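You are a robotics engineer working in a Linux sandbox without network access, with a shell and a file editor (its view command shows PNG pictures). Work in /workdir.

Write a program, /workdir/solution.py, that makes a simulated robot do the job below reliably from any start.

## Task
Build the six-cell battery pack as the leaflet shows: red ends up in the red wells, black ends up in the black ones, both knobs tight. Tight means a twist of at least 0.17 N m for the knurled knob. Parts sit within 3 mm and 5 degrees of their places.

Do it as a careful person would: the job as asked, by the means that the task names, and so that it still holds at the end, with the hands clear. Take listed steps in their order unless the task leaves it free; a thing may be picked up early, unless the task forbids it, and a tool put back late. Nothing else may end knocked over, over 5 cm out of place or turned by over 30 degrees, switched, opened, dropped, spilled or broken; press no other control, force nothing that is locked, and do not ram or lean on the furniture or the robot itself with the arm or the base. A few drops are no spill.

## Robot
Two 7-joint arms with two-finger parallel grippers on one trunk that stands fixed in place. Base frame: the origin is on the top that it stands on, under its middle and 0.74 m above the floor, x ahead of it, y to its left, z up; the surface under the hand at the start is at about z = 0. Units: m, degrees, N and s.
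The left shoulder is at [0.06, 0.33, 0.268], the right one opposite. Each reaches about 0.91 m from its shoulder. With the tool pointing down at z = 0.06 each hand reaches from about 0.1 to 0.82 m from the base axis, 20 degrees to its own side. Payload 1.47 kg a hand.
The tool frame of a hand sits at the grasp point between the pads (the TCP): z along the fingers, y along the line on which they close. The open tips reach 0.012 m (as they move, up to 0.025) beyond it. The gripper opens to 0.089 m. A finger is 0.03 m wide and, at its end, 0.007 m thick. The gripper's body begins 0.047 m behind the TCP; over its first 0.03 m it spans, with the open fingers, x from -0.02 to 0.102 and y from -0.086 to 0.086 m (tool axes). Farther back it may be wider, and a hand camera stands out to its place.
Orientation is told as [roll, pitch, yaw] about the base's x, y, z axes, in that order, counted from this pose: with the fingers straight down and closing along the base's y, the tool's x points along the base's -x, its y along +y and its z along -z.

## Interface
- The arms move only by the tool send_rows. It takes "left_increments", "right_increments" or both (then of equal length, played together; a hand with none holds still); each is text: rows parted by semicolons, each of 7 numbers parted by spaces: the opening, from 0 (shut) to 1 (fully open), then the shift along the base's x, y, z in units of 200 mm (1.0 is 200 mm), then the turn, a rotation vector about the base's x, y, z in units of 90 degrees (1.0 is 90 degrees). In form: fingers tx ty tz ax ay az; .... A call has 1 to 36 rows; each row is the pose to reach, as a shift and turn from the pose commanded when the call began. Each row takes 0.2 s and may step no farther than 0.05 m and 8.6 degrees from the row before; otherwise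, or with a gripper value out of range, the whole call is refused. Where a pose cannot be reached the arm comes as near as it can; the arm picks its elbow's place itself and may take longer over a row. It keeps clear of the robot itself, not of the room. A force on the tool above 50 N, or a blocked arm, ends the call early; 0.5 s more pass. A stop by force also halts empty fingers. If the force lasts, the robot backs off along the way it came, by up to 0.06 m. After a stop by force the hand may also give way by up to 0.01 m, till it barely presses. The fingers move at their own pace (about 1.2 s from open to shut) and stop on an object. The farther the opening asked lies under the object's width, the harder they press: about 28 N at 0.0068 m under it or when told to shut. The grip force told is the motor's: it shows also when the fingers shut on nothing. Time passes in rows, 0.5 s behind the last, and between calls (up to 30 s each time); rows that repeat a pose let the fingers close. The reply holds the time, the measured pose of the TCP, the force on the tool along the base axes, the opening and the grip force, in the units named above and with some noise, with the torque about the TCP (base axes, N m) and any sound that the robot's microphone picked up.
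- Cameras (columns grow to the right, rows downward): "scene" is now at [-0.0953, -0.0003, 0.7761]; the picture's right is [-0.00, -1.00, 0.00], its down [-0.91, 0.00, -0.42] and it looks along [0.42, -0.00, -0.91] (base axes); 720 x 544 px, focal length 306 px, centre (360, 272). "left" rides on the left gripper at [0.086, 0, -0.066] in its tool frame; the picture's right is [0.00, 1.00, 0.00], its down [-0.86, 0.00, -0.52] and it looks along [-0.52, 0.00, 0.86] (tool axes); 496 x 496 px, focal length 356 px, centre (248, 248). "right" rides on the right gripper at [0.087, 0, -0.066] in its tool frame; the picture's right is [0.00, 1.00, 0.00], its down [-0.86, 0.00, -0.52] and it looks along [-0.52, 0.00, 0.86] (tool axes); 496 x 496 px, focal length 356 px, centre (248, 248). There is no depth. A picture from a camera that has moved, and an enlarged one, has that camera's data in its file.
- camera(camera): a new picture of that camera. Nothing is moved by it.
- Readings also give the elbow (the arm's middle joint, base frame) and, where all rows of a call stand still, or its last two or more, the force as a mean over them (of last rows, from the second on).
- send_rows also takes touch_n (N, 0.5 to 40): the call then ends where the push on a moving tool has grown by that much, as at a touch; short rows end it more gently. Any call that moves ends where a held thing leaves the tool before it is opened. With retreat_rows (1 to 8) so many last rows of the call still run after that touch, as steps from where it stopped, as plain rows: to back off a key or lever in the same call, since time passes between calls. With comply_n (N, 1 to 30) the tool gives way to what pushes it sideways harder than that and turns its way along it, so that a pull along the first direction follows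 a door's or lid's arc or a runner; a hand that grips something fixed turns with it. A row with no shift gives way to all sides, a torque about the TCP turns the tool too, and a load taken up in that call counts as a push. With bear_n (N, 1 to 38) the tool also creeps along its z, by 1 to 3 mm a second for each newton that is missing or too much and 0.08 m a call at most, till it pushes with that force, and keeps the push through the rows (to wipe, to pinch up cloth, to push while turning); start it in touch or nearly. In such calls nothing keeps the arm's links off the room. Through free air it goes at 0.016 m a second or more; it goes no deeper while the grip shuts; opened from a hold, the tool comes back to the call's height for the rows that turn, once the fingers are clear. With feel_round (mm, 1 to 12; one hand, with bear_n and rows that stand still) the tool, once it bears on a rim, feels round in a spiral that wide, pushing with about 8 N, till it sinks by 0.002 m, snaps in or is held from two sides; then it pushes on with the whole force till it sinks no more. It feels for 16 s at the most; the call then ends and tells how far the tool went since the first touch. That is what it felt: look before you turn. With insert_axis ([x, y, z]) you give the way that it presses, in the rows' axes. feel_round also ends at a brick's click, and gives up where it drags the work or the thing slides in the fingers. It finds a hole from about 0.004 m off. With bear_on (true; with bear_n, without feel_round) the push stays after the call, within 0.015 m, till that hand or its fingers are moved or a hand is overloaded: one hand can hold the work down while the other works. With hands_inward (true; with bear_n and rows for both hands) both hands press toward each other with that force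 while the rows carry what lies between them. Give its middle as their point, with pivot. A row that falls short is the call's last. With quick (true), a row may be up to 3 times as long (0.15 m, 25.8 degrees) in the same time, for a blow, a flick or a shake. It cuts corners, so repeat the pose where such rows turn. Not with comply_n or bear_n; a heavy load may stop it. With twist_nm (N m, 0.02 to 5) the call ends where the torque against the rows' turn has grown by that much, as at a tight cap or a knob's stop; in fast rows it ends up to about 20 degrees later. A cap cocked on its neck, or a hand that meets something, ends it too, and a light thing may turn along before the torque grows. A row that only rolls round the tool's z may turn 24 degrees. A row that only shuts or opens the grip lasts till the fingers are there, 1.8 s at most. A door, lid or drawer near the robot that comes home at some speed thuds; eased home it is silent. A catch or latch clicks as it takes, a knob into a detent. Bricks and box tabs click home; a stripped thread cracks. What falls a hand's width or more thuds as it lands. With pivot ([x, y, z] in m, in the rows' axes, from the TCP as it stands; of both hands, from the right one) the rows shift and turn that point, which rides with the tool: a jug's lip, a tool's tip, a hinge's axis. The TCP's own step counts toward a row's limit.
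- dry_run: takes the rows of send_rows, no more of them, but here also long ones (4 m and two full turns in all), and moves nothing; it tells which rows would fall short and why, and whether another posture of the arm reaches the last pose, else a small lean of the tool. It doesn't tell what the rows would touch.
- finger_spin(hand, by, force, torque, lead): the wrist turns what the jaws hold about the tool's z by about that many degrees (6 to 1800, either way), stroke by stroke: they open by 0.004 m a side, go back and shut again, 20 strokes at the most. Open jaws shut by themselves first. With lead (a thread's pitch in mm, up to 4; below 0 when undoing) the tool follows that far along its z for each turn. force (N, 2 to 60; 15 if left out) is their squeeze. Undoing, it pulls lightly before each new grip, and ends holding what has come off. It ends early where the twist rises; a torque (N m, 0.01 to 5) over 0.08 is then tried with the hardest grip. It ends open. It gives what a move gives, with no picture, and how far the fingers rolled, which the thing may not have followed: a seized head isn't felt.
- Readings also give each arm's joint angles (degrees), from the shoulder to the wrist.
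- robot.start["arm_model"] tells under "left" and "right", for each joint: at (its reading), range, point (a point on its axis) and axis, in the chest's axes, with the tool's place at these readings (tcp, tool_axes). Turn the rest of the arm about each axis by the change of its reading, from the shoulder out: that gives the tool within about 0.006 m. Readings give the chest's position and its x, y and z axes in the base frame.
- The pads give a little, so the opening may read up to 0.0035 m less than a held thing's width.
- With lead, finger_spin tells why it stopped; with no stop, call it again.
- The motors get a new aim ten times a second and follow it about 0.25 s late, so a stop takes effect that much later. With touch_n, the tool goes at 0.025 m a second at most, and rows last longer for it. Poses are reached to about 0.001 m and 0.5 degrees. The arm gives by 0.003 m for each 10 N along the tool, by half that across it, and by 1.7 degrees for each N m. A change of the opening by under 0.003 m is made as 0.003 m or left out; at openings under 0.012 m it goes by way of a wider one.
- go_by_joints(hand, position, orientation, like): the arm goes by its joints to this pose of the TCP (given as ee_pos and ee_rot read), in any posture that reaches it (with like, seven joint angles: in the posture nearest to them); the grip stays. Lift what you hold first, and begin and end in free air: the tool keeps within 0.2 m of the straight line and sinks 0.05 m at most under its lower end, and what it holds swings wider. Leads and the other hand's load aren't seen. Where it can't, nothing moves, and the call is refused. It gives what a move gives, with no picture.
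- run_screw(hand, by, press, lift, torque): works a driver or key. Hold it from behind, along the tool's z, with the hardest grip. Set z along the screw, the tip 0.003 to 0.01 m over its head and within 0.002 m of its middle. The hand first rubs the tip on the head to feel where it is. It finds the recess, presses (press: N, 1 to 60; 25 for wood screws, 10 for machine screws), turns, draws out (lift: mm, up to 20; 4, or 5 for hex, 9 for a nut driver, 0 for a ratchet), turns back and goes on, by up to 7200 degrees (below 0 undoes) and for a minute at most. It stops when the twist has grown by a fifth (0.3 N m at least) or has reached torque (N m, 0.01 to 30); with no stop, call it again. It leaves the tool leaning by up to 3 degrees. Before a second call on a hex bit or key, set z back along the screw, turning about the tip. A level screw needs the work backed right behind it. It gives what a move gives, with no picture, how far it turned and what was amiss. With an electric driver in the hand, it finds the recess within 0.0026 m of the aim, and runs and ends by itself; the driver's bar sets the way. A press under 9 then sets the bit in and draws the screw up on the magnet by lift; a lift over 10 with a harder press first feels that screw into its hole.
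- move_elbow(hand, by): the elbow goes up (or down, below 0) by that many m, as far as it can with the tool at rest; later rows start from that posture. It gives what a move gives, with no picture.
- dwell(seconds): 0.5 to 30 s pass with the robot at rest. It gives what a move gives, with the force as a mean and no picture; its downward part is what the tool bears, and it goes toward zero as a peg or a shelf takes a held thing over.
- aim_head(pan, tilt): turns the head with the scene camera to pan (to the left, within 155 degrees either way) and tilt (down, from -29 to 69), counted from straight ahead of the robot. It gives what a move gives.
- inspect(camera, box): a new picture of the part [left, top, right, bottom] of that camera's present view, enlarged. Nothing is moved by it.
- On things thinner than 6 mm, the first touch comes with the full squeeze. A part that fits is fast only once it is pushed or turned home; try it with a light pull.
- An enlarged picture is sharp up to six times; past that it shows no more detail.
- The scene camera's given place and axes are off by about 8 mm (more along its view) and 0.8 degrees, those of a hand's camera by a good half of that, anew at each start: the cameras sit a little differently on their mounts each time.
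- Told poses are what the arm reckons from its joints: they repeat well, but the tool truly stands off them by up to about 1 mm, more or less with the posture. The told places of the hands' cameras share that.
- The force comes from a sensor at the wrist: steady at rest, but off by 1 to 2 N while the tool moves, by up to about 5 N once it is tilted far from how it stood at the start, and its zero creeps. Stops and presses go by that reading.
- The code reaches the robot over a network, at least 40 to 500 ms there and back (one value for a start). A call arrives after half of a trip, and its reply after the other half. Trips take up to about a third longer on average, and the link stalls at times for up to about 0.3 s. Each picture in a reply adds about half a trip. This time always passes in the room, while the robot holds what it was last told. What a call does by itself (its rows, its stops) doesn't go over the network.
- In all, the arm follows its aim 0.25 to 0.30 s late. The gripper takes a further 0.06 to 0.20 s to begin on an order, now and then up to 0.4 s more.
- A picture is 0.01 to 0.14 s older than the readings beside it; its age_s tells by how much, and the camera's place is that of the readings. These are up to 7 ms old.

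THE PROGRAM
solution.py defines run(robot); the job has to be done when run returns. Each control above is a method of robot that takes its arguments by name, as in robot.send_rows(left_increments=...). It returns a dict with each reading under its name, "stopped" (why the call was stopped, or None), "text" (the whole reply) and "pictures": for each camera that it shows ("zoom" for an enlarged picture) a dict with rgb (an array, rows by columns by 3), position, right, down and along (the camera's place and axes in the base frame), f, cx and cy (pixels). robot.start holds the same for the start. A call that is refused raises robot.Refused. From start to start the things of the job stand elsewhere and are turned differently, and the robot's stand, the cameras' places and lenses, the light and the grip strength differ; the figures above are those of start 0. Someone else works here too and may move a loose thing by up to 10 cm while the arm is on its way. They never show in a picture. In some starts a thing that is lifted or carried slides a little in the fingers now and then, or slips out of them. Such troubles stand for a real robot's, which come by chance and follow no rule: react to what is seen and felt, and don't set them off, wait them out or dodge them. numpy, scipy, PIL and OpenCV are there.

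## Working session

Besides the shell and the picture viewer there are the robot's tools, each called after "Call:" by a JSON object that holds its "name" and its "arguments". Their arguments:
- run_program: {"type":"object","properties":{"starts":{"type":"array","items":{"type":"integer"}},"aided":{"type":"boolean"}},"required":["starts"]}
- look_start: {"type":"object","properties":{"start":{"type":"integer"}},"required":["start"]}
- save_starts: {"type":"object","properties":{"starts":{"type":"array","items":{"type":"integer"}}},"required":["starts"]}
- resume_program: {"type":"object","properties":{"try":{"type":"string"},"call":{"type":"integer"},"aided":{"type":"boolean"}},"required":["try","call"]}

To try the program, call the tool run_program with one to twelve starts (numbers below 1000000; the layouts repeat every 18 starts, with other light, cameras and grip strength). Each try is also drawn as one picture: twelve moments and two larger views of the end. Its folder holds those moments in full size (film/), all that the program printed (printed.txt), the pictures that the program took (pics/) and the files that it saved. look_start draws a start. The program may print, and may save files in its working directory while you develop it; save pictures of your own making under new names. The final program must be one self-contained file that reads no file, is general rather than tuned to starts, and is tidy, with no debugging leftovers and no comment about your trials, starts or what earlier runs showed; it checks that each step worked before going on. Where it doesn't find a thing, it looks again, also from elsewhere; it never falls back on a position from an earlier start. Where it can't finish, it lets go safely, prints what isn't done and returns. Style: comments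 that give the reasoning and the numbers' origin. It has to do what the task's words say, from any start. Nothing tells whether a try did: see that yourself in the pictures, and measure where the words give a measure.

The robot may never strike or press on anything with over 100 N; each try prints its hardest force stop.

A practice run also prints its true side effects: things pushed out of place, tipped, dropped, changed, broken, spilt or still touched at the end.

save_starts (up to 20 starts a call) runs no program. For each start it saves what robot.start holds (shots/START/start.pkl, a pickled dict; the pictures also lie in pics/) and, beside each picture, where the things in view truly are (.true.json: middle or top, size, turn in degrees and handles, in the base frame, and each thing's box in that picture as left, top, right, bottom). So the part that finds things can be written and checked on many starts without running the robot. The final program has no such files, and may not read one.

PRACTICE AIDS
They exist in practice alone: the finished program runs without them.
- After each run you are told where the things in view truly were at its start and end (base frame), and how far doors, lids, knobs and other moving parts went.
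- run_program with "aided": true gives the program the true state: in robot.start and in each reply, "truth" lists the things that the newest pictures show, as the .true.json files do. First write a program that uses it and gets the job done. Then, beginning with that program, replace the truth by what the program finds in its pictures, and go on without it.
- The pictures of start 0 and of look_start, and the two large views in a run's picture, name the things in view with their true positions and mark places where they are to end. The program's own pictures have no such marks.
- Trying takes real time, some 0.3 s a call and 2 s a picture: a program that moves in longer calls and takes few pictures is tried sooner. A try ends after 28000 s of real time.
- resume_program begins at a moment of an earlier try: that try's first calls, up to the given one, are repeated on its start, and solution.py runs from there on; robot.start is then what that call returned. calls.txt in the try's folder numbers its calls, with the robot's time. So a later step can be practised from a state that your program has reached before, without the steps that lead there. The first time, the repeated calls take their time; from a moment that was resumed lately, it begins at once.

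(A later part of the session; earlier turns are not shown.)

```bash
cd /workdir; cat src/70_station.py
```

```text
# ---------------------------------------------------------------- moving about and looking

class Station:
    """The robot at its table: both hands, the head's camera, and what they have found."""

    def __init__(self, robot):
        self.readings = dict(robot.start)
        self.hands = [Hand(robot, side, self.readings) for side in ("left", "right")]
        self.world = None
        self.head_mount, self.head_white = np.eye(4), np.zeros(2)
        DEV.job = self  # DEV

    # -- moving

    def park(self, hand):
        if apart(hand.pose, hand.rest)[0] > 0.02:
            self.travel(hand, hand.rest)
        if hand.askew > 15 and not hand.load:
            with contextlib.suppress(Trouble):
                hand.straighten()

    def make_way(self, hand):
        """Parks the other hand, and this one too if its arm has to be straightened."""
        for other in self.hands:
            if other is not hand or hand.askew > 50 and not hand.load:
                self.park(other)

    def course(self, hand, start, joints, goal, openings, load):
        """Poses up, across and down to the goal, no higher than it takes for fingers and load to clear everything."""
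        height = hand.rest[2, 3]
        if self.world is not None:
            solids, bodies = self.world.solids(), [(gripper(*(round(o, 2) for o in openings)), np.eye(4))]
            bodies += [(bulk(load.kind), load.pose)] if load else []
            # Someone may stand a cell anywhere meanwhile: stay over a standing cell's top in any case.
            sag = min((apply(at, cloud.points) @ T[2, :3]).min() for cloud, at in bodies for T in (start, goal))
            most = -np.inf
            for level in np.arange(min(BOARD + 82 * MM - sag, height), height + MM, 0.015):
                across = np.array(hand.route(start, joints, goal, level)[1])
                room = min(cloud.room(across @ at, solids).min() for cloud, at in bodies)
                if room > most + MM:
                    most, height = room, level
                if room > 10 * MM:
                    break
        return hand.route(start, joints, goal, height)

    def rehearse(self, hand, opening, legs):
        """Has the robot try the legs, each a goal and a load, without moving; returns the first goal out of reach."""
        poses, joints = [hand.pose], hand.read("joint angles")
        for goal, load in legs:
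            up, across, down = self.course(hand, poses[-1], joints, goal, [opening], load)
            # A dry run takes 36 rows, but long ones.
            poses += up[-1:] + across[::-(len(across) // 12 + 1)][::-1] + down[::-(len(down) // 4 + 1)][::-1]
            if not hand.reaches(poses[1:]):
                return goal
            joints = hand.chain.solve(goal)[0][0]
        return None

    def travel(self, hand, goal):
        if goal is not hand.rest:
            self.make_way(hand)
        up, across, down = self.course(hand, hand.pose, hand.read("joint angles"), goal, [hand.opening, hand.asked],
                                       hand.load)
        # Near the table the hand feels its way, which is slower.
        high = [T for T in down if T[2, 3] > CRUISE - MM and not hand.load]
        stop = hand.play(up + across + high) or hand.play(down[len(high):], touch_n=5)
        if stop:
            raise Trouble(f"the {hand.side} arm was stopped on its way: {stop}")

    # -- looking

    def head_look(self, point=None, span=0.4):
        """A picture of the head's camera, enlarged round the point if one is given."""
        call = self.hands[0].call
        if point is None:
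            view = self.head = View(call("camera", camera="scene")["pictures"]["scene"], self.head_mount)
        else:
            box = zoom_box(self.head, point, span)
            view = View(call("inspect", camera="scene", box=box)["pictures"]["zoom"], self.head_mount)
        view.white = self.head_white
        DEV.view("scene", view)  # DEV
        return view

    def vantage(self, part, hands, seen_from=()):
        """The hand and the pose for a clear look at the part, from another side than the earlier ones."""
        world = self.world
        poses = np.array([over(part.middle, yaw, slant, height) for yaw in range(0, 360, 30)
                          for slant in (15, 34) for height in (CRUISE, CRUISE + 0.06, CRUISE + 0.13)])
        eyes = (poses @ CAMERA)[:, :3, 3]
        marks = apply(part.pose, bulk(part.kind).points[::5])
        blockers = [(piece, inv(at), grow) for piece, at, grow in world.blockers(part, part.middle)]
        cost = 8 * np.linalg.norm(eyes - part.middle, axis=1)
        for k, eye in enumerate(eyes):
            hidden = [piece.hides(apply(back, eye), apply(back, marks), grow) for piece, back, grow in blockers]
            cost[k] += 8 * np.any(hidden, axis=0).mean()
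            cost[k] += sum(max(0, 40 - angle(eye - part.middle, e - part.middle)) / 6 for e in seen_from)
        cost[gripper(OPEN).room(poses, world.solids()) < 10 * MM] = np.inf
        options = []
        for hand in hands:
            strain, q = hand.strain(poses, world)
            total = cost + strain + np.abs(q - hand.read("joint angles")).max(1) / 120
            options.append((total.min(), hand, poses[total.argmin()]))
        least, hand, goal = min(options, key=lambda option: option[0])
        if np.isinf(least):
            raise Trouble(f"no hand can look at the {part.kind.name}")
        return hand, goal

    def find_kit(self):
        for hand in self.hands:
            self.park(hand)
        for pan in (None, 0, 30, -30):
            if pan is not None:
                self.hands[0].call("aim_head", pan=pan, tilt=62)
            board = find_board(self.head_look())
            if board is not None:
                carrier, score = find_carrier(self.head_look(board[:3, 3], 0.25), levelled(board, DECK))
                DEV.log("kit", DEV.P(board), DEV.P(carrier), score)  # DEV
                if score > 0.6:
                    self.world = World(levelled(carrier, DECK), [hand.chain.shoulder for hand in self.hands])
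                    return
        raise Trouble("the kit's board and carrier were not found")

    def true_hand(self, hand, first):
        """Finds how the hand's camera sits on its mount, from its own fingers and the carrier."""
        world, carrier_views, finger_views = self.world, [], []
        outward = heading(world.carrier[:3, 3] - hand.chain.shoulder)
        for yaw, height in ((80, 0.16), (0, 0.21), (-80, 0.16)):
            self.travel(hand, over(world.carrier[:3, 3], outward + yaw * hand.out, 28, height))
            carrier_views.append(hand.look(world.carrier[:3, 3], 0.17))
        # Over the light table the black fingers stand out best.
        self.park(hand)
        for opening, span in ((40 * MM, 0.1), (OPEN, 0.2)):
            hand.fingers(opening)
            view = hand.look(hand.pose[:3, 3], span)
            view.fingers = []
            finger_views.append((view, finger_shape(hand.opening)))
        tries = [true_camera(pose(None, z * Z), world.carrier, finger_views, [], (9, 6, 4, 2.5, 1.5))
                 for z in (-9 * MM, 0, 9 * MM)]
        mount = max(tries, key=lambda t: t[2])[0]
        carrier_views[1].pose = carrier_views[1].told @ mount
        # The head's camera, not yet trued, may be 40 mm off.
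        carrier = find_carrier(carrier_views[1], world.carrier, 3)[0]
        mount, carrier, score = true_camera(mount, carrier, finger_views, carrier_views, (5, 3, 2, 1.2, 0.8))
        DEV.log("mount", hand.side, mount[:3, 3] / MM, np.degrees(rotvec(mount[:3, :3])), DEV.P(carrier), score)  # DEV
        if first:
            world.board = world.carrier = levelled(carrier, DECK)
            self.red_wells = red_wells(carrier_views[1], carrier)
        if score < 0.72:  # one well off, four of the six still fit
            raise Trouble(f"the {hand.side} camera could not be trued")
        # Each arm's reckoning is off by a millimetre or so: count both from where the carrier stands.
        hand.mount, hand.white = mount, white_of(carrier_views[1], carrier)
        hand.bias = hand.bias + world.carrier[:3, 3] - carrier[:3, 3]
        hand.offset[:3] += world.carrier[:3, 3] - carrier[:3, 3]

    def true_head(self):
        """Sets the head's camera right by the board and the carrier, whose place the hands have measured."""
        board = self.world.board
        views = [self.head_look(apply(board, (x, 0.03, 0))) for x in (-0.17, 0.17)]
        near = find_carrier(self.head_look(board[:3, 3], 0.25), board)[0]
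        seen, score = fit(BOARD_SHAPE + CARRIER, near, views, (8, 5, 3, 2, 1.5), (0.02, 0.02, 0.02, 1, 1, 2), 5)
        DEV.log("head", DEV.P(seen), score)  # DEV
        if score > 0.5:
            self.head_white = white_of(views[0], seen)
            self.head.pose = board @ inv(seen) @ self.head.pose
            self.head_mount = inv(self.head.told) @ self.head.pose

    def survey(self, span=0.44):
        """Finds the loose parts afresh with the head's camera, the arms out of its way."""
        for hand in self.hands:
            self.park(hand)
        world = self.world
        world.loose = [part for part in world.loose if world.over_pack(part.middle)]  # too hidden to find again
        depth = world.board[0, 3] + 0.14  # from the robot to the leaflets
        for x in sorted(np.arange(-0.27, span, 0.27) if span < 0.5 else np.arange(-0.54, span, 0.27), key=abs):
            spot(self.head_look(np.append(depth / 2 + 0.03, apply(world.board, (x, 0, -0.02))[1:]), depth), world, span)
        DEV.log("survey", *[p.kind.name[:2] + DEV.P(p.pose) for p in world.loose])  # DEV

    def look_round(self, part, span):
        """Two pictures of the part from different sides, by the hand that sees it best."""
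        hands, views = self.hands, []
        for _ in range(2):
            hand, goal = self.vantage(part, hands, [view.eye for view in views])
            hands, hand.asked = [hand], OPEN
            self.travel(hand, goal)
            views.append(hand.look(part.middle, span))
        return views

    def search(self, kind):
        """Looks for a part that the head's camera does not show: farther out, then from above with the hands."""
        world = self.world

        def found():
            return any(part.kind is kind for part in world.loose)

        self.survey()
        if not found():
            self.survey(0.8)
        for x, y in itertools.product((0, -0.2, 0.2, -0.4, 0.4), (0.1, -0.08)):
            if found():
                return
            place = Part(GRID, world.board @ pose(None, (x, y, BOARD - DECK)))
            with contextlib.suppress(Trouble):
                for view in self.look_round(place, 1.0):
                    spot(view, world, 0.8)

    def examine(self, part):
        """Measures a part from two sides with a hand's camera; looks over its neighbours too."""
        world, views = self.world, self.look_round(part, max(0.15, part.kind.size + 0.06))
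        found = identify(part.kind, [Sighting(view, world, part) for view in views], part.middle, 0.018, world, part)
        if part in world.loose:
            world.loose.remove(part)
        if found is None:
            raise Trouble(f"the {part.kind.name} is not where it was seen")
        DEV.log("examined", part.kind.name, DEV.P(found.pose), "%.2f" % found.score, "was", DEV.P(part.pose))  # DEV
        world.loose.append(found)
        for other in world.loose[:-1]:
            if all(view.inside(view.project(other.middle), 40) for view in views):
                better = identify(other.kind, [Sighting(view, world, other) for view in views], other.middle, 0.012,
                                  world, other)
                other.pose = (better or other).pose
        return found


def over(point, yaw, slant, height):
    """The upright tool pose at that height from which the camera sees the point `slant` degrees off plumb."""
    R = upright(yaw)
    back = (height - CAMERA[2, 3] - point[2]) * np.tan(np.radians(slant)) - CAMERA[0, 3]
    return pose(R, (*(point + back * R[:, 0])[:2], height))
```

```bash
cd /workdir; cat src/75_handle.py src/80_job.py
```

```text
# ---------------------------------------------------------------- taking and putting

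CREEP = 0.005  # m/s: the arm stops 0.25 s late and gives 0.3 mm per N, so a touch at this speed ends 4 N harder
# Offsets at which a part that does not go in is tried again, the nearest first: mm along x and y, and degrees.
SEARCH = sorted(itertools.product(range(-2, 3), range(-2, 3), (0, -0.5, 0.5)),
                key=lambda s: np.hypot(s[0], s[1]) + 2.4 * abs(s[2]))
TIGHT, TIGHT_ENOUGH = 0.25, 0.2  # N m: the task asks for 0.17, and the wrist's sensor is off by a few hundredths
LEAD = 0.8 * MM  # M5
ON_PACK = (4, 3, 2, 1), (0.5 * MM, 0.5 * MM, 5 * MM, 2, 2, 2)  # for confirm(): wells and studs fix all but the height


class Handler(Station):
    """Takes parts, measures them in the fingers, and puts them down."""

    def __init__(self, robot):
        super().__init__(robot)
        self.pushed = []  # where a part lay, and which way it was pushed

    def confirm(self, hand, part, reaches, firm):
        """The part where one more picture shows it, close to where it should be; None if it is not there."""
        view = hand.look(part.middle, part.kind.size + 0.05)
        view.blockers = self.world.blockers(part, part.middle)
        T, score = fit(part.kind.shape, part.pose, [view], reaches, firm)
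        DEV.log("confirm", DEV.D(T, part.pose), "%.2f" % score)  # DEV
        return Part(part.kind, T, score) if score > SURE else None

    def pick(self, part, grip):
        hand, kind = grip.hand, part.kind
        hand.asked = grip.opening
        self.travel(hand, shifted(part.pose @ grip.tool, grip.way_out))
        # A last look from here: the part may have been moved, and the arm errs here as it will at the grip.
        lean = 1e-3 if np.abs(part.pose[2, :3]).max() > 0.9999 else 1
        seen = self.confirm(hand, part, (3, 2, 1.2, 0.8), (3 * MM, 3 * MM, 0.3 * MM, lean, lean, 2))
        if seen is None or apart(seen.pose, part.pose)[0] > 4 * MM:
            raise Trouble(f"the {kind.name} has moved")
        goal = seen.pose @ grip.tool
        hand.settle(shifted(goal, grip.way_out))
        hover = hand.pose
        if not hand.feel(-grip.way_out, 0.015, 3.5):
            hand.settle(goal, tip_reach(grip.width) * Z, 0.02)
            hand.fingers(0)
        # The pads give by up to 3.5 mm.
        if hand.asked or not -4.5 * MM < hand.opening - grip.width < 2 * MM:
            hand.fingers(grip.opening)
            hand.go(hover, 0.04)
            hand.missed.append(goal)
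            raise Trouble(f"the fingers did not close on the {kind.name}")
        self.world.loose.remove(part)
        # Closing has drawn the part to the middle and squared it to the pads.
        held = inv(hand.pose) @ seen.pose
        R = swing(held[:3, :3] @ grip.tool[:3, 1], Y) @ held[:3, :3]
        hand.load, hand.width = Part(kind, pose(R, held[:3, 3] * [1, 0, 1])), grip.width
        hand.shift(grip.way_out)
        self.weigh_up(hand)

    def weigh_up(self, hand):
        """Measures where the held part sits in the fingers, and whether it has slid since the last look."""
        load = hand.load
        view = hand.look(apply(hand.pose, load.middle), load.kind.size + 0.04).seen_from_tool()
        # The pads fix the part along their y, and about their x and z; it can only slide between them.
        T, score = fit(load.kind.shape, load.pose, [view], (1.5, 1, 0.7), (0.7 * MM, 0.2 * MM, 0.3 * MM, 0.3, 0.7, 0.3))
        tries = [fit(load.kind.shape, shifted(load.pose, view.down * by * MM), [view], (4, 3, 2, 1.2, 0.7),
                     (1.5 * MM, 0.2 * MM, 3 * MM, 0.3, 6, 0.3)) for by in (0, 4, 8)]
        slid, better = max(tries, key=lambda t: t[1])
        DEV.held(load, T, score, slid, better)  # DEV
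        if better > score + 0.1:
            T, score = slid, better
        if score < SURE or not hand.holds():
            raise Trouble(f"the {load.kind.name} does not sit in the fingers as it should")
        load.pose = T

    def let_go(self, hand, gap):
        """Opens the fingers by that much and draws them clear; returns the part, which is then a loose one."""
        part = Part(hand.load.kind, hand.pose @ hand.load.pose)
        hand.fingers(hand.width + gap)
        hand.load = None
        self.world.loose.append(part)
        hand.shift(way_clear(hand.pose[None], hand.width, part)[0], 0.03)
        return part

    def set_down(self, hand, target):
        """Lowers the held part from over the target till it touches the board, and leaves it there."""
        hand.settle(shifted(target @ inv(hand.load.pose), 15 * MM * Z))
        hand.feel(-20 * MM * Z, CREEP, 2.5)
        DEV.log("set down at", DEV.D(hand.pose @ hand.load.pose, target))  # DEV
        self.let_go(hand, 2 * LET_GO)

    def carry(self, hand, target, height):
        """Brings the held part to that height over the target, and sees how it sits in the fingers there."""
        self.travel(hand, shifted(target @ inv(hand.load.pose), height * Z))
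        self.weigh_up(hand)

    def sight_pack(self, hand):
        """The carrier's pose as this arm, in this posture, reckons it."""
        world = self.world
        view = hand.look(world.carrier[:3, 3] + (world.top - DECK) / 2 * Z, 0.17)
        view.blockers = world.blockers(CARRIER, world.carrier[:3, 3]) + view.held
        T, score = fit(CARRIER, world.carrier, [view], (2.5, 1.5, 1, 0.7), (2 * MM, 2 * MM, 0.3 * MM, 0.01, 0.01, 1))
        DEV.log("carrier", DEV.D(T, world.carrier), "%.2f" % score)  # DEV
        return T if score > SURE else world.carrier

    def line_up(self, hand, seat, target):
        """Brings the held part to 3 mm over the mouth of its seat; returns the tool's pose with the part seated."""
        world, kind, load = self.world, seat.kind, hand.load
        entry = max(seat.mouth, world.top - target[2, 3] + kind.half[2] if kind is CELL else 0)
        end = -seat.up * kind.half[2] * Z  # the end that goes in first
        self.carry(hand, target, entry + 10 * MM)
        if entry > seat.mouth + 10 * MM:  # it passes between other cells, 4 mm from each
            hand.settle(shifted(target @ inv(load.pose), (entry + 5 * MM) * Z), apply(load.pose, end))
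            if hand.feel((seat.mouth + 3 * MM - entry) * Z, 0.02, 3.5):
                raise Trouble(f"the {kind.name} met something above its place")
            self.weigh_up(hand)
        goal = self.sight_pack(hand) @ inv(world.carrier) @ target @ inv(load.pose)
        hand.settle(shifted(goal, (seat.mouth + 3 * MM) * Z), apply(load.pose, end), 0.02)
        DEV.log("miss", (apply(hand.pose @ load.pose, end) - apply(goal @ load.pose, end))[:2] / MM, DEV.D(hand.pose, goal))  # DEV
        return goal

    def insert(self, hand, seat, target):
        """Lowers the held part into its seat, as far as the fingers have room; feels for the way where it catches."""
        goal = self.line_up(hand, seat, target)
        short = release_height(seat.kind, (target @ inv(hand.load.pose))[None], hand.width, self.world.solids())[0][0]
        first, free = hand.pose, hand.force
        at, untried = SEARCH[0], [s for s in SEARCH[1:] if not (seat.kind.round and s[2])]
        for _ in range(24):
            hand.feel((goal[2, 3] + (short or -3 * MM) - hand.pose[2, 3]) * Z, CREEP)
            DEV.log("peck", at, "short %d left %.1f" % (short / MM, (hand.pose[2, 3] - goal[2, 3]) / MM), DEV.D(hand.pose, first))  # DEV
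            if hand.pose[2, 3] - goal[2, 3] < short + min(2.5 * MM, seat.mouth / 2):
                return
            # Press with about 6 N: a chamfer then leads the part in, or at least tells which way to go.
            hand.shift(-2 * MM * Z, CREEP)
            push = hand.force - free
            DEV.log("press", push, np.array(hand.read("moment")) * 100)  # DEV
            if push[2] > 2.5:
                hint = (*np.add(at[:2], np.round(unit(push[:2]))), at[2])
                at = untried.pop(untried.index(hint) if np.hypot(*push[:2]) > 0.8 and hint in untried else 0)
                hand.shift(4 * MM * Z, 0.02)
                hand.go(pose(turn(Z, at[2]) @ first[:3, :3], (*first[:2, 3] + np.array(at[:2]) * MM, hand.pose[2, 3])))
        raise Trouble(f"the {seat.kind.name} does not go in")

    def start_thread(self, hand, seat, target):
        """Sets the held knob on its stud and turns it till a light pull shows that the thread has taken."""
        self.line_up(hand, seat, target)
        first = hand.pose
        for at in [s for s in SEARCH if not s[2]][:9]:
            hand.settle(shifted(first, np.array(at) * MM), speed=0.02)
            above, free = hand.pose, hand.force
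            if not hand.feel(-8 * MM * Z, CREEP):
                raise Trouble("the knob missed its stud")
            hand.shift(-1 * MM * Z, CREEP)
            DEV.log("stud", at, DEV.D(hand.pose @ hand.load.pose, target), hand.force - free)  # DEV
            angles = np.arange(7, min(300, hand.chain.wind(hand.read("joint angles")[6]) - 15), 7)
            turns = [hand.load.pose @ pose(turn(Z, -a)) @ inv(hand.load.pose) for a in angles]
            if hand.play([hand.pose @ T for T in turns]):
                raise Trouble("the knob jams on its stud")
            DEV.log("turned", angles[-1], hand.force - free)  # DEV
            # Each millimetre pulls with about 3 N more; twice that would lift the pack's end.
            for _ in range(5):
                hand.shift(MM * Z, CREEP)
                DEV.log("pull", free[2] - hand.force[2])  # DEV
                if free[2] - hand.force[2] > 2:
                    hand.shift(-MM * Z, CREEP)
                    return
            hand.play([above @ T for T in turns[::-1]])
        raise Trouble("the knob's thread does not take")

    def screw_on(self, hand, seat, target):
        """Screws the held knob onto its stud; returns it as a loose part, still to be checked."""
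        self.start_thread(hand, seat, target)
        knob, hand.load = Part(KNOB, hand.pose @ hand.load.pose), None
        self.world.loose.append(knob)
        self.run_down(hand, knob.middle)
        hand.shift(20 * MM * Z)
        return knob

    def run_down(self, hand, axis):
        """Spins the knob between the fingers till it is tight; `axis` is a point on its stud."""
        slips = []
        for _ in range(10):  # it has six turns to go
            stop = hand.call("finger_spin", hand=hand.side, by=720, force=20, torque=TIGHT, lead=LEAD / MM)["stopped"]
            hand.asked = hand.opening
            if stop:
                # Weak fingers slip round the knob before TIGHT is reached; the reply tells at what twist.
                slips += [float(twist) for twist in re.findall(r"about (\d+\.\d+) N m", stop)]
                if "rose to the torque" in stop or len(slips) > 1 and max(slips) >= TIGHT_ENOUGH:
                    return
                if not 0 < len(slips) < 3:
                    raise Trouble(f"the knob could not be turned: {stop}")
            # The strokes leave the tool leaning by a degree or so.
            hand.settle(pose(upright(heading(hand.pose[:3, 0])), (*axis[:2], hand.pose[2, 3])), speed=0.02)
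        raise Trouble("the knob does not get tight")

    def tighten(self, knob):
        """Takes a knob that is already on its stud and runs it down."""
        world = self.world
        plans = takeable(grips(knob, 1, True), knob, self.hands, world)
        if not plans:
            raise Trouble("the knob on the stud cannot be reached")
        grip = plans[0]
        hand, hand.asked = grip.hand, grip.opening
        self.travel(hand, shifted(knob.pose @ grip.tool, grip.way_out))
        seen = self.confirm(hand, knob, *ON_PACK)
        if seen is None:
            raise Trouble("the knob is not on its stud")
        hand.settle(shifted(levelled(seen.pose, seen.middle[2]) @ grip.tool, grip.way_out))
        if hand.feel(-grip.way_out, 0.015, 3.5):
            raise Trouble("a finger met something beside the knob")
        self.run_down(hand, seen.middle)
        hand.shift(grip.way_out)

    def nudge(self, part):
        """Pushes a part that the fingers cannot get round; a push that did not move it is not tried twice."""
        for hand, tool, slide in pushes(part, self.hands, self.world)[:150]:
            push = np.append(part.middle, 20 * MM * unit(slide))
            if any(np.linalg.norm(push - done) < 8 * MM for done in self.pushed) or alike(tool[None], hand.missed):
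                continue
            self.make_way(hand)
            if self.rehearse(hand, 0, [(tool, None), (shifted(tool, slide), None)]) is None:
                break
            hand.missed.append(tool)
        else:
            self.pushed.clear()
            raise Trouble(f"the {part.kind.name} cannot be taken where it lies")
        self.pushed.append(push)
        hand.asked = 0
        self.travel(hand, shifted(tool, 20 * MM * Z))
        hand.settle(shifted(tool, 20 * MM * Z))
        if not hand.feel(-20 * MM * Z, CREEP):
            hand.feel(slide, 0.01, 10)
            DEV.log("nudged", slide / MM, hand.force)  # DEV
            hand.shift(-3 * MM * unit(slide))
        hand.shift(25 * MM * Z)
        self.survey()
# ---------------------------------------------------------------- the job

class Job(Handler):
    """Builds the pack step by step, checks each part, and starts afresh from a look after any trouble."""

    def __init__(self, robot):
        super().__init__(robot)
        self.steps = []
        self.tight = False
        self.in_work = None  # the part last chosen
        self.vexing = []     # places where a part gave trouble; others are tried first

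    def leaflet(self):
        """The leaflet's steps in its order, each a list of seats. Heights in mm over the carrier's top face."""
        cells = [[Seat(f"the cell in well {k + 1}", CELL, WELLS[k], 13, 22, flip=not red)
                  for k in range(6) if self.red_wells[k] == red] for red in (True, False)]
        return cells + [[Seat("the grid", GRID, (0, 0), 44.5, 38)],
                        [Seat(f"bridge {k + 1}", BRIDGE, ((k - 1) * PITCH, 0), 54.5, 3) for k in range(3)],
                        [Seat("the cover", COVER, (0, 0), 65.5, 15)],
                        [Seat(f"knob {k + 1}", KNOB, POSTS[k], 77, 5) for k in range(2)]]

    def choose(self, seat):
        """The loose part to see to next: one left on the pack, else the one that lies most as the seat wants it."""
        world = self.world
        if not any(part.kind is seat.kind for part in world.loose):
            self.search(seat.kind)
        parts = [part for part in world.loose if part.kind is seat.kind]
        if not parts:
            raise Trouble(f"no {seat.kind.name} was found")
        return max(parts, key=lambda part: 9 * world.over_pack(part.middle) + seat.up * part.pose[2, 2]
                   - 0.5 * sum(np.linalg.norm(part.middle - place) < 0.02 for place in self.vexing))

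    def in_reach(self, plans, part):
        """The first of the planned grips that the robot itself says it can carry out."""
        known = {hand: len(hand.missed) for hand in self.hands}
        for grip in plans:
            hand, stops = grip.hand, np.array([part.pose @ grip.tool, grip.target @ grip.tool])
            if not alike(stops, hand.missed[known[hand]:]).any():
                self.make_way(hand)
                miss = self.rehearse(hand, grip.opening, zip(stops, (None, Part(part.kind, inv(grip.tool)))))
                if miss is None:
                    return grip
                hand.missed.append(miss)
        return None

    def accept(self, part, seats):
        """Counts the part as built in if it sits in one of the seats."""
        for seat in seats:
            if seat.holds(part, self.world.carrier):
                self.world.loose.remove(part)
                self.world.built.append(part)
                seat.part = part
                for hand in self.hands:
                    hand.missed.clear()
                DEV.log("DONE", seat.name, DEV.P(inv(self.world.carrier) @ part.pose))  # DEV
                return True
        return False

    def advance(self, seats):
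        """Moves one part: into the first of these empty seats, or to where it can be taken for that."""
        world, seat = self.world, seats[0]
        self.in_work = self.choose(seat)
        part = self.examine(self.in_work)
        if self.accept(part, seats):
            return
        if part.kind is KNOB and part.tilt < 8 and any(
                apart(part.pose, world.carrier @ s.pose)[0] < s.mouth + 2 * MM for s in seats):
            self.tighten(part)
            return
        grip = self.in_reach(straight_in(part, seat, self.hands, world), part)
        if grip is None:
            self.stage(part, seat)
            return
        DEV.log("DIRECT", DEV.G(grip, part))  # DEV
        hand = grip.hand
        self.pick(part, grip)
        if seat.kind is KNOB:
            part = self.screw_on(hand, seat, grip.target)
        else:
            self.insert(hand, seat, grip.target)
            part = self.let_go(hand, LET_GO)
        part.pose = grip.target
        seen = self.confirm(hand, part, *ON_PACK)
        if seen:
            part.pose = seen.pose
            self.accept(part, seats)

    def stage(self, part, seat):
        """Sets a part that cannot go straight in down on the board, better turned or with more room round it."""
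        # As a last resort the hand feels its way down where a leaflet may stand.
        plans = (by_way_of_board(part, seat, self.hands, self.world, leeway) for leeway in (0, LEEWAY))
        grip = self.in_reach(itertools.chain.from_iterable(plans), part)
        if grip is None:
            # What an arm reaches depends on the posture it comes from, so next time every grip gets a new chance.
            for hand in self.hands:
                hand.missed.clear()
            self.nudge(part)
            return
        DEV.log("STAGE", DEV.G(grip, part))  # DEV
        self.pick(part, grip)
        self.carry(grip.hand, grip.target, 15 * MM)
        self.set_down(grip.hand, grip.target)

    def review(self, seats):
        """Looks at the pack from two sides; a part that is not in its seat counts as a loose one again."""
        world = self.world
        views = self.look_round(Part(GRID, shifted(world.carrier, (world.top - DECK) * Z)), 0.17)
        for seat in [seat for seat in seats if seat.part]:
            part = seat.part
            for view in views:
                view.blockers = world.blockers(part, part.middle)
            part.pose, score = fit(part.kind.shape, part.pose, views, (3, 2, 1.5, 1), (3 * MM,) * 3 + (3,) * 3)
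            DEV.log("review", seat.name, DEV.P(inv(world.carrier) @ part.pose), "%.2f" % score)  # DEV
            if score < SURE or not seat.holds(part, world.carrier):
                world.built.remove(part)
                world.loose.append(part)
                seat.part = None

    def free_hands(self):
        """Sets down what a hand still holds."""
        for hand in self.hands:
            if hand.holds():
                grip = Grip(inv(hand.load.pose), hand.width, 0)
                grip.hand, R = hand, (hand.pose @ hand.load.pose)[:3, :3]
                k = np.abs(R[2]).argmax()
                for R in (swing(R[:, k], np.sign(R[2, k]) * Z) @ R, R):
                    cost, target = free_spot(hand.load.kind, R, grip, self.world)
                    if np.isfinite(cost):
                        self.travel(hand, shifted(target @ grip.tool, 15 * MM * Z))
                        self.set_down(hand, target)
                        break
                else:
                    raise Trouble(f"there is no room to set the {hand.load.kind.name} down")
            hand.load = None

    def recover(self, seats):
        """Frees the hands after a trouble and looks over the table again."""
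        world = self.world
        if self.in_work:
            self.vexing.append(self.in_work.middle)
        fell_in = any(hand.load and not hand.holds() and world.over_pack(hand.pose[:3, 3]) for hand in self.hands)
        self.free_hands()
        self.survey()
        if fell_in and not any(world.over_pack(part.middle) for part in world.loose):
            world.loose.append(Part(seats[0].kind, world.carrier @ seats[0].pose))

    def do_step(self, step):
        upset = False
        self.survey()
        # A part may take a push, two turns by way of the board and its insertion; the rest is for troubles.
        for _ in range(6 * len(step) + 12):
            seats = [seat for seat in step if seat.part is None]
            try:
                if upset:
                    self.recover(seats)
                    upset = False
                if seats:
                    self.advance(seats)
                    continue
                self.review(step)
                if all(seat.part for seat in step):
                    return
            except Trouble as trouble:
                print(f"Trying again: {trouble}.")
                DEV.trouble(trouble)  # DEV
                upset = True
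        raise Trouble(f"a {step[0].kind.name} could not be put in")

    def build(self):
        retry(self.find_kit)
        for hand in self.hands:
            retry(self.true_hand, hand, hand is self.hands[0])
        retry(self.true_head)
        self.steps = self.leaflet()
        for step in self.steps:
            self.do_step(step)
        # Tightening one knob takes load off the other, so each is tried once more.
        for seat in self.steps[-1]:
            retry(self.tighten, seat.part)
        self.tight = True
        DEV.end(self)  # DEV

    def finish(self):
        """Leaves the hands empty and clear, and tells what is not done."""
        for action in (self.free_hands, *(functools.partial(self.park, hand) for hand in self.hands)):
            try:
                retry(action)
            except Trouble as trouble:
                print(f"While clearing the hands: {trouble}.")
        missing = [seat.name for step in self.steps for seat in step if seat.part is None]
        if self.tight and not missing:
            print("The pack is built and both knobs are tight.")
        else:
            print("Not done:", ", ".join(missing) or ("the last check of the knobs" if self.steps else "the whole pack"))


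def retry(action, *arguments):
    """Tries the action up to three times."""
    for _ in range(2):
        try:
            return action(*arguments)
        except Trouble as trouble:
            print(f"Trying again: {trouble}.")
            DEV.trouble(trouble)  # DEV
    return action(*arguments)


def run(robot):
    job = Job(robot)
    try:
        job.build()
    except Trouble as trouble:
        print(f"Stopped: {trouble}.")
        DEV.log("GAVE UP", trouble)  # DEV
    job.finish()
```

```bash
cd /workdir; cat src/50_hand.py src/40_shapes.py dev/pre.py
```

```text
# ---------------------------------------------------------------- driving the robot

CRUISE = 0.16  # TCP height at which the finger tips pass 10 mm over the finished pack


class Trouble(Exception):
    """A step did not work; the job goes on from a fresh look."""


def zoom_box(view, point, span):
    """A box in the view round a point, `span` metres across there (pictures are sharp up to six times)."""
    aspect = view.size / view.size.min()
    half = np.clip(view.per_mm(point) * span / MM, view.size.min() / 6, view.size.min()) * aspect / 2
    middle = np.clip(view.project(point) + 0.5, half, view.size - half)
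    return [int(round(v)) for v in (*(middle - half), *(middle + half))]


class Hand:
    """One arm. Its poses are counted as its camera tells them, so that what it sees and where it goes agree."""

    def __init__(self, robot, side, readings):
        self.robot, self.side, self.readings = robot, side, readings
        start = robot.start
        axes = Rotation.from_matrix(np.array(start["chest axes"]).T).as_matrix()
        self.chain = Chain(start["arm_model"][side], pose(axes, start["chest position"]))
        self.out = np.sign(self.chain.shoulder[1])  # +1 for the left arm
        self.mount, self.bias, self.white = np.eye(4), np.zeros(3), np.zeros(2)
        self.asked = OPEN
        self.load = None  # a Part whose pose is in the tool's axes
        self.width = 0.0  # of the load, between the pads
        self.missed = []  # poses that the arm turned out not to reach
        self.wide = View(start["pictures"][side])
        self.note_offset(self.wide)
        # Out to the side with the upper arm plumb: it hides nothing from the head and leaves the other arm room.
        self.rest = pose(upright(45 * self.out), self.chain.shoulder * [1, 1, 0] + [0.22, 0.4 * self.out, 0.3])

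    def read(self, name):
        return self.readings[f"{self.side}_{name}"]

    def read_pose(self):
        return pose(Rotation.from_euler("xyz", self.read("ee_rot"), degrees=True).as_matrix() @ DOWN,
                    self.read("ee_pos"))

    def note_offset(self, view):
        view.tool = view.told @ inv(CAMERA)
        read = self.read_pose()
        self.offset = np.concatenate([view.tool[:3, 3] - read[:3, 3], rotvec(view.tool[:3, :3] @ read[:3, :3].T)])

    @property
    def pose(self):
        return nudged(self.read_pose(), self.offset)

    @property
    def opening(self):
        return self.read("opening")

    @property
    def force(self):
        return np.array(self.readings.get(f"{self.side}_mean force", self.read("ft_force")), float)

    def holds(self):
        """Whether the part that was taken is still between the pads, which give by up to 3.5 mm."""
        return self.load is not None and self.opening > self.width - 4.5 * MM

    def call(self, control, **arguments):
        try:
            reply = getattr(self.robot, control)(**arguments)
        except self.robot.Refused as refusal:
            raise Trouble(f"{control} was refused: {refusal}") from refusal
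        if f"{self.side}_ee_pos" in reply:
            self.readings.update(reply)
        DEV.call(self, control, arguments, reply)  # DEV
        return reply

    def rows(self, poses):
        """The arm takes its aims in whole millimetres and half degrees, so whole steps of these land nearest."""
        now, last, rows = self.pose, np.zeros(3), []
        for T in poses:
            spin = np.degrees(rotvec(T[:3, :3] @ now[:3, :3].T))
            last = min((spin, spin - 360 * unit(spin)), key=lambda v: np.linalg.norm(v - last))
            rows.append((self.asked / OPEN, *np.round((T[:3, 3] - now[:3, 3]) / MM) / 200, *np.round(2 * last) / 180))
        return {f"{self.side}_increments": ";".join(" ".join(f"{v:.6f}" for v in row) for row in rows)}

    def play(self, poses, **options):
        """Goes through the poses, a row each; returns why the move stopped early, or None."""
        poses = list(poses)
        while poses:
            # A row is a turn from the call's start; past half a circle that is a poor way to tell a lean.
            now = self.pose
            n = next((i for i, T in enumerate(poses[:36]) if apart(T, now)[1] > 170), 36)
            reply = self.call("send_rows", **self.rows(poses[:n]), **options)
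            if any("out of reach" in key for key in reply):
                self.missed.append(poses[-1])
                raise Trouble(f"the {self.side} arm fell short of a pose")
            if reply["stopped"]:
                return reply["stopped"]
            poses = poses[n:]
        return None

    def line(self, goal, speed=0.15, **options):
        """A straight move; rows last 0.2 s and may turn 8.6 degrees."""
        now = self.pose
        step = np.concatenate([goal[:3, 3] - now[:3, 3], rotvec(goal[:3, :3] @ now[:3, :3].T)])
        distance, degrees = apart(goal, now)
        n = int(np.ceil(max(distance / (0.2 * speed), degrees / 7, 1)))
        return self.play([nudged(now, step * k / n) for k in range(1, n + 1)] + [goal], **options)

    def go(self, goal, speed=0.15):
        """A straight move that should meet nothing."""
        stop = self.line(goal, speed)
        if stop:
            raise Trouble(f"the {self.side} arm was stopped: {stop}")

    def settle(self, goal, point=(0, 0, 0), speed=0.05):
        """Goes to the pose, till that point (tool axes) is as near to its place as the arm's steps allow."""
        for again in range(3):
            now = self.pose
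            turned = again < 2 and np.degrees(np.abs(rotvec(goal[:3, :3] @ now[:3, :3].T))).max() > 0.35
            R = (goal if turned else now)[:3, :3]
            aim = pose(R, apply(goal, point) - R @ point)
            if not turned and (np.abs(aim[:3, 3] - now[:3, 3]) < np.array([0.6 + 0.1 * again] * 2 + [1]) * MM).all():
                break
            self.go(aim, speed)

    def shift(self, by, speed=0.04):
        self.go(shifted(self.pose, by), speed)

    def feel(self, by, speed, push=3):
        """A straight move that ends at a touch of so many newtons; returns whether it did."""
        stop = self.line(shifted(self.pose, by), speed, touch_n=push)
        if stop and "as much as was asked" not in stop:
            raise Trouble(f"the {self.side} arm was stopped: {stop}")
        return bool(stop)

    def fingers(self, opening):
        self.asked = float(np.clip(opening, 0, OPEN))
        self.play([self.pose] * 3)

    @property
    def askew(self):
        """How far the upper arm has rolled from the elbow-up posture; it does so bit by bit as the wrist winds."""
        return abs(self.read("joint angles")[2])

    def straighten(self):
        self.call("go_by_joints", hand=self.side, position=self.read("ee_pos"), orientation=self.read("ee_rot"),
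                  like=self.chain.solve(self.pose)[0][0].tolist())

    def reaches(self, poses):
        """Asks the robot whether the arm gets to these poses in turn."""
        return "every row is in reach" in self.call("dry_run", **self.rows(poses))["text"]

    def strain(self, poses, world):
        """A cost for each pose, from nearness to the joints' limits and to things; infinite if it cannot be taken."""
        q, room = self.chain.solve(poses)
        arm = self.chain.forearm(q)
        other_arm = pillar(np.eye(4), self.chain.shoulder * [1, -1, 1] / MM, 90, 0, 700)
        things = [thing for thing in world.solids() if thing not in world.feet] + [other_arm]
        gap = np.min([thing.distance(arm).min(1) for thing in things], 0) - FOREARM
        # The arm chooses its own elbow, which shifts the last joint by some tens of degrees, for better or worse.
        last = (self.chain.range[6, 1] - np.abs(q[:, 6])) / 3
        across = np.maximum(0, -self.out * poses[:, 1, 3])
        misses = alike(poses, self.missed)
        cost = 8 / np.maximum(np.minimum(room, last), 0.6) + 0.01 / (np.abs(gap) + 0.005) + 8 * across + 10 * misses
        return np.where((room > 5) & (gap > 0) & (misses < 2), cost, np.inf), q

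    def look(self, point=None, span=0.1):
        """A picture of the hand's camera, enlarged round the point if one is given."""
        if point is None:
            picture = self.call("camera", camera=self.side)["pictures"][self.side]
        else:
            self.wide.pose = self.pose @ CAMERA @ self.mount
            box = zoom_box(self.wide, point, span)
            picture = self.call("inspect", camera=self.side, box=box)["pictures"]["zoom"]
        view = View(picture, self.mount, self.bias, self.white)
        self.note_offset(view)
        view.fingers = [(piece, view.tool, 0.8 * MM) for piece in finger_shape(self.opening)]
        if self.load:
            view.held = [(piece, view.tool @ self.load.pose, 0.8 * MM) for piece in self.load.kind.shape
                         if piece.planes is not None]
        DEV.view(self.side, view)  # DEV
        return view

    def route(self, start, joints, goal, height):
        """Poses up to that height, across, and down to the goal, winding the wrist the way its joints allow."""
        first, last = self.chain.solve([start, goal])[0]
        first[6] = joints[6] + wrap(first[6] - joints[6])

        def split(R):
            lean = swing(-Z, R[:, 2])
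            return rotvec(lean), heading(-(lean.T @ R)[:, 0])

        by_joints = self.chain.forward(np.linspace(first, last, 24))[0]
        yaws = np.unwrap([split(R)[1] for R in by_joints], period=360)
        (lean0, yaw0), (lean1, yaw1) = split(start[:3, :3]), split(goal[:3, :3])
        winding = yaws[-1] - yaws[0]
        winding += wrap(yaw1 - yaw0 - winding)
        a, b = (np.append(T[:2, 3], max(T[2, 3], height)) for T in (start, goal))
        degrees = np.hypot(winding, np.degrees(np.linalg.norm(lean1 - lean0)))
        # The elbow folds up at about 0.2 m from the shoulder: swing round it rather than cut across.
        hub, shares = self.chain.shoulder[:2], np.linspace(0, 1, 101)
        path = a + (b - a) * shares[:, None]
        radii = np.linalg.norm(path[:, :2] - hub, axis=1, keepdims=True)
        widening = np.linalg.norm(b - a) + degrees / 500
        least = np.minimum(radii[0] + widening * shares, radii[-1] + widening * shares[::-1]).clip(0, 0.28)
        path[:, :2] = hub + unit(path[:, :2] - hub) * np.maximum(radii, least[:, None])
        # Rows of 30 mm and 7 degrees at the most.
        rows = np.append(0, np.cumsum(np.maximum(np.linalg.norm(np.diff(path, axis=0), axis=1) / 0.03, degrees / 700)))
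        across = []
        for f in np.interp(np.linspace(0, rows[-1], int(rows[-1]) + 2)[1:], rows, shares):
            lean = Rotation.from_rotvec(lean0 + (lean1 - lean0) * f).as_matrix()
            across.append(pose(lean @ turn(Z, yaw0 + winding * f) @ DOWN, [np.interp(f, shares, p) for p in path.T]))

        def climb(T, z0, z1):
            steps = int(np.ceil(abs(z1 - z0) / 0.025 - 1e-6))
            return [pose(T[:3, :3], (*T[:2, 3], z)) for z in np.linspace(z0, z1, steps + 1)[1:]]

        # Rows cut corners, so each corner's pose is given twice.
        up, down = climb(start, start[2, 3], a[2]), climb(goal, b[2], goal[2, 3])
        return up + up[-1:], across + across[-1:], down + down[-1:]


# ---------------------------------------------------------------- the kit and the gripper
# Sizes in mm, from the task's text and from outlines fitted to close pictures of the parts.

PITCH = 25 * MM                    # between wells
WELLS = [(i * PITCH, j * PITCH) for i in (-1, 0, 1) for j in (-0.5, 0.5)]
POSTS = [(-48 * MM, 0), (48 * MM, 0)]
DECK = 38 * MM                     # the carrier's top face over the table
BOARD = 12 * MM                    # the board's top over the table
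SHOULDER, STUD = 37 * MM, 76 * MM  # each post's step and tip over the carrier's top face
# Kit axes: origin in the middle of the carrier's top face, x along it to the robot's right, y away.
RINGS = [(-145, 15), (-205, 15), (-265, 15), (-120, 85), (-180, 85), (-240, 85)]
PINS = [(-165, -54), (-235, -54)]
CAMERA = pose(turn(Y, -31.15) @ np.array([[0, -1, 0], [1, 0, 0], [0, 0, 1.0]]), (86.5 * MM, 0, -66.1 * MM))
OPEN = 88.8 * MM
FOREARM = 58 * MM  # the radius kept free round the forearm and the wrist
LET_GO = 5 * MM    # opening by this much more than a part's width frees it


def body(points, tint=None):
    return Piece(np.asarray(points) * MM, tint)


def mark(points, tint, facing=Z):
    return Piece(np.asarray(points) * MM, tint, facing)


def tip_reach(opening):
    """How far the finger tips reach beyond the TCP: they ride on 55 mm links."""
    return 12.5 * MM + np.sqrt(0.055 ** 2 - (opening / 2 - 8.8 * MM) ** 2) - 42.0 * MM


def finger_shape(opening):
    def plate(half_width, low, high, sides, corner):
        p = slab(half_width, (high - low) / 2, sides, corner)
        return np.column_stack([p[:, 0], p[:, 2], p[:, 1] + (low + high) / 2])

    tip, gap = tip_reach(opening) / MM, opening / 2 / MM
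    shape = []
    for s in (-1, 1):
        shape += [body(plate(14.6, tip - 38.5, tip - 1.3, [s * gap, s * (gap + 2.05)], 2.8), "dark"),
                  body(plate(15.75, tip - 39.5, tip, [s * (gap + 2.05), s * (gap + 6.95)], 3.7), "dark"),
                  body(plate(7.6, tip - 45, tip - 7.1, [s * (gap + 6), s * (gap + 14)], 7), "dark"),
                  body(block((-17, s * (gap + 1), tip - 80), (17, s * (gap + 24), tip - 38)))]
    return shape


CARRIER = [mark(slab(56, 27, [0], 8), "light"), body(slab(55.5, 26.5, [-26, -0.5], 8))]
CARRIER += [body(block((-69, -8, -24), (-56, 8, -12)))]  # the amber tab
CARRIER += [mark(ring(12.3, 0, np.array(well) / MM), "dark") for well in WELLS]
for _x in (-48, 48):
    CARRIER += [body(lathe([(5, 0), (5, 37)], (_x, 0), 12)), body(lathe([(3, 37), (3, 76)], (_x, 0), 12))]
BOARD_SHAPE = [body(block((-310, -90, -38), (310, 150, -26)), "gold"),
               body(block((-310, 142, -26), (310, 150, -4)), "gold")]
RING_SHAPE = [body(lathe([(14.3, -26), (14.3, -14)], at, 16)) for at in RINGS]


class Kind:
    """A sort of part: its look (main body first), its half sizes, and the ways in which it may come to rest.

    A stance is an axis of the part, a lean about it, and the span and step of the headings worth trying.
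    A plate that has fallen may also lean on something, by its side or by its end, at one of the angles in `leans`.
    """

    def __init__(self, name, count, shape, half, round_, stances, leans=()):
        self.name, self.count, self.shape, self.round = name, count, shape, round_
        self.half = np.array(half) * MM
        self.size = 2 * np.linalg.norm(self.half[1:] if round_ else self.half)
        self.points = np.vstack([piece.points for piece in shape])
        self.stances, self.leans = (
            [turn(Z, yaw) @ turn(axis, lean) for axis, lean, span, step in ways for yaw in range(0, span, step)]
            for ways in (stances, itertools.product((X, Y), leans, [360], [15])))

    def depth(self, R):
        """How far the part reaches below its middle when it is turned like this."""
        return -(self.points @ R[2]).min()

    def foot(self, T):
        """Where the part bears on what is under it: its lowest point if it leans, else its middle."""
        return T[:3, 3] if is_level(T[:3, :3]) else apply(T, self.points[np.argmin(self.points @ T[2, :3])])


CELL = Kind("cell", 6, [
    body(lathe([(10.5, -23.1), (10.5, 20.9)]), "teal"),
    body(lathe([(10.5, 20.9), (10.5, 33.3), (9.8, 34.05)]), "red"),
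    body(lathe([(10.5, -23.1), (10.5, -34.3), (9.8, -35)]), "dark"),
    body(lathe([(4.5, 34), (4.5, 35)], n=12)), mark(ring(8.65, -35.05), "light", -Z)], (10.5, 10.5, 35), True,
    [(X, 0, 1, 1), (X, 180, 1, 1), (X, 90, 360, 12), (X, 45, 360, 30), (X, 135, 360, 30)])
GRID = Kind("grid", 1, [body(slab(56, 27, [-7, 7], 8), "red")]
            + [mark(ring(11.1, 7, np.array(well) / MM), "dark") for well in WELLS]
            + [mark(ring(3, 7, (x, 0)), "dark") for x in (-48, 48)], (56, 27, 7), False,
            [(X, 0, 180, 6), (X, 88, 360, 12)], range(15, 90, 20))
BRIDGE = Kind("bridge", 3, [
    body(np.vstack([slab(10.9, 23.3, [-1.2, 5.1], 1.4), slab(10.5, 22.9, [-2.2, 6.1], 1),
                    slab(9.5, 21.9, [-2.6, 6.5])]), "blue"),
    mark(slab(4, 17.9, [6.5]), "red")]
    + [body(lathe([(9.7, -2.6), (9.7, -4.8), (8.2, -6.5)], (0, y)), "red") for y in (-12.5, 12.5)],
    (11, 23.5, 6.5), False,
    [(X, 0, 180, 12), (X, 180, 180, 12), (X, 30, 360, 20), (Y, 45, 360, 15), (Y, 90, 360, 15), (Y, 135, 360, 20)])
COVER = Kind("cover", 1, [body(slab(55.8, 26.9, [-5, 5], 8), "dark"),
                          mark(slab(33, 14.75, [5]) - [0, 6.25, 0], "light"),
                          mark(slab(33.2, 6.4, [5]) + [0, 14.8, 0], "teal")]
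             + [mark(ring(3, z, (x, 0)), "dark", Z * np.sign(z)) for x in (-48, 48) for z in (-5, 5)],
             (55.8, 26.9, 5), False, [(X, 0, 360, 6), (X, 180, 180, 6)], [*range(15, 170, 20), -15, -35, -55])
KNOB = Kind("knob", 2, [body(lathe([(10.9, -6.5), (12.4, -5), (12.4, 5.4), (11.4, 6.5)]), "gold")],
            (12.4, 12.4, 6.5), True, [(X, 0, 1, 1), (X, 45, 360, 30), (X, 90, 180, 20)])
KINDS = (COVER, GRID, CELL, BRIDGE, KNOB)  # the big ones first: they hide the small ones
import pickle as _pickle, sys as _sys, time as _time, os as _os
_print=print
class _Dev:
    def __init__(s): s.n=0; s.f=None; s.truth=None; s.t=0; s.job=None; s.t0=_time.time()
    def open(s):
        if s.f is None: s.f=open('log.txt','w',buffering=1); _os.makedirs('v',exist_ok=True); np.set_printoptions(precision=1,suppress=True,linewidth=200)
    def log(s,*a):
        s.open(); _print('%6.1f'%s.t,*a,file=s.f)
    def call(s,hand,control,arguments,reply):
        s.n+=1
        if reply.get('truth'): s.truth=reply['truth']
        if hand.side+'_ee_pos' in reply:
            s.t=reply['time']; h=hand.side
            opts={k:v for k,v in arguments.items() if 'increments' not in k}
            rows=arguments.get(h+'_increments','').count(';')+1
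            s.log('    .%d %s %s x%d'%(s.n,h[0],control,rows),opts or '',s.P(hand.pose),'op %.1f g %.0f F'%(hand.opening*1e3,hand.read('grasp_force')),hand.force,'M',np.array(hand.read('moment'))*100,'q',np.round(hand.read('joint angles')).astype(int),'e%.2f'%hand.read('elbow')[2],(reply['stopped'] or '').replace('the force on the tool changed by as much as was asked','TOUCH').split('; the commanded')[0],*[f'{k}: {v}' for k,v in reply.items() if not k.startswith(('left_','right_','left joints','right joints','chest','head','time','text','stopped','pictures','truth'))])
        elif control=='dry_run' and 'every row' not in reply['text']: s.log('    .%d dry'%s.n,reply['text'][:300])
    def trouble(s,t):
        s.log('TROUBLE',t); s.nt=getattr(s,'nt',0)+1
        if s.nt>9: raise SystemExit
    def end(s,job): pass
    def guess(s,*a): pass
    def hole(s,r): s.log('hole %.2f'%r)
    def P(s,T):
        return '(%.1f %.1f %.1f|y%.1f t%.1f)'%(*T[:3,3]*1e3,heading(T[:3,0]),angle(T[:3,2],Z))
    def D(s,A,B):
        return 'd%s r%s'%(np.round((A[:3,3]-B[:3,3])*1e3,1),np.round(np.degrees(rotvec(A[:3,:3]@B[:3,:3].T)),1))
    def held(s,load,still,score,slid,better): s.log('held',s.D(still,load.pose),'%.2f'%score,'| loose',s.D(slid,load.pose),'%.2f'%better)
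    def G(s,g,p):
        T=p.pose@g.tool; Q=g.target@g.tool
        ln=lambda T:'%+d/%+d'%(np.degrees(np.arcsin(T[2,0])),np.degrees(np.arcsin(T[2,1])))
        return '%s %s c%.1f w%d gap%d at%s lean%s yaw%d -> (%d %d t%d) lean%s yaw%d'%(p.kind.name,g.hand.side[0],g.cost,g.width/MM,(g.opening-g.width)/2/MM+.5,np.round(inv(g.tool)[:3,3]*1e3),ln(T),heading(T[:3,0]),*g.target[:2,3]/MM,angle(g.target[:3,2],Z),ln(Q),heading(Q[:3,0]))
    def view(s,cam,view):
        s.open(); view.n=s.n
        import copy
        j=s.job; w=getattr(j,'world',None)
        d=dict(cam=cam,png=cv2.imencode('.png',view.rgb.astype(np.uint8))[1],told=view.told,pose=view.pose,tool=view.tool,f=view.f,centre=view.centre,truth=s.truth,t=s.t,white=view.white,
               load=None if cam=='scene' else [h.load and (h.load.kind.name,h.load.pose) for h in j.hands if h.side==cam][0],
               opening=None if cam=='scene' else j.readings[cam+'_opening'],
               world=w and dict(board=w.board,carrier=w.carrier,loose=[(p.kind.name,p.pose) for p in w.loose],built=[(p.kind.name,p.pose) for p in w.built]))
        _pickle.dump(d,open('v/%d.pkl'%s.n,'wb')); s.log('    .%d view %s'%(s.n,cam))
DEV=_Dev()

print=lambda *a,**k: DEV.log('PRINT',*a) if not str(a[0]).startswith('Trying') else None
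_run=run
def run(robot):
    try: _run(robot)
    except SystemExit: DEV.log('ABORT')
    except Exception:
        import traceback; DEV.log('CRASH',traceback.format_exc())
    DEV.log('END cpu %.0f real %.0f'%(_time.process_time(),_time.time()-DEV.t0))
```

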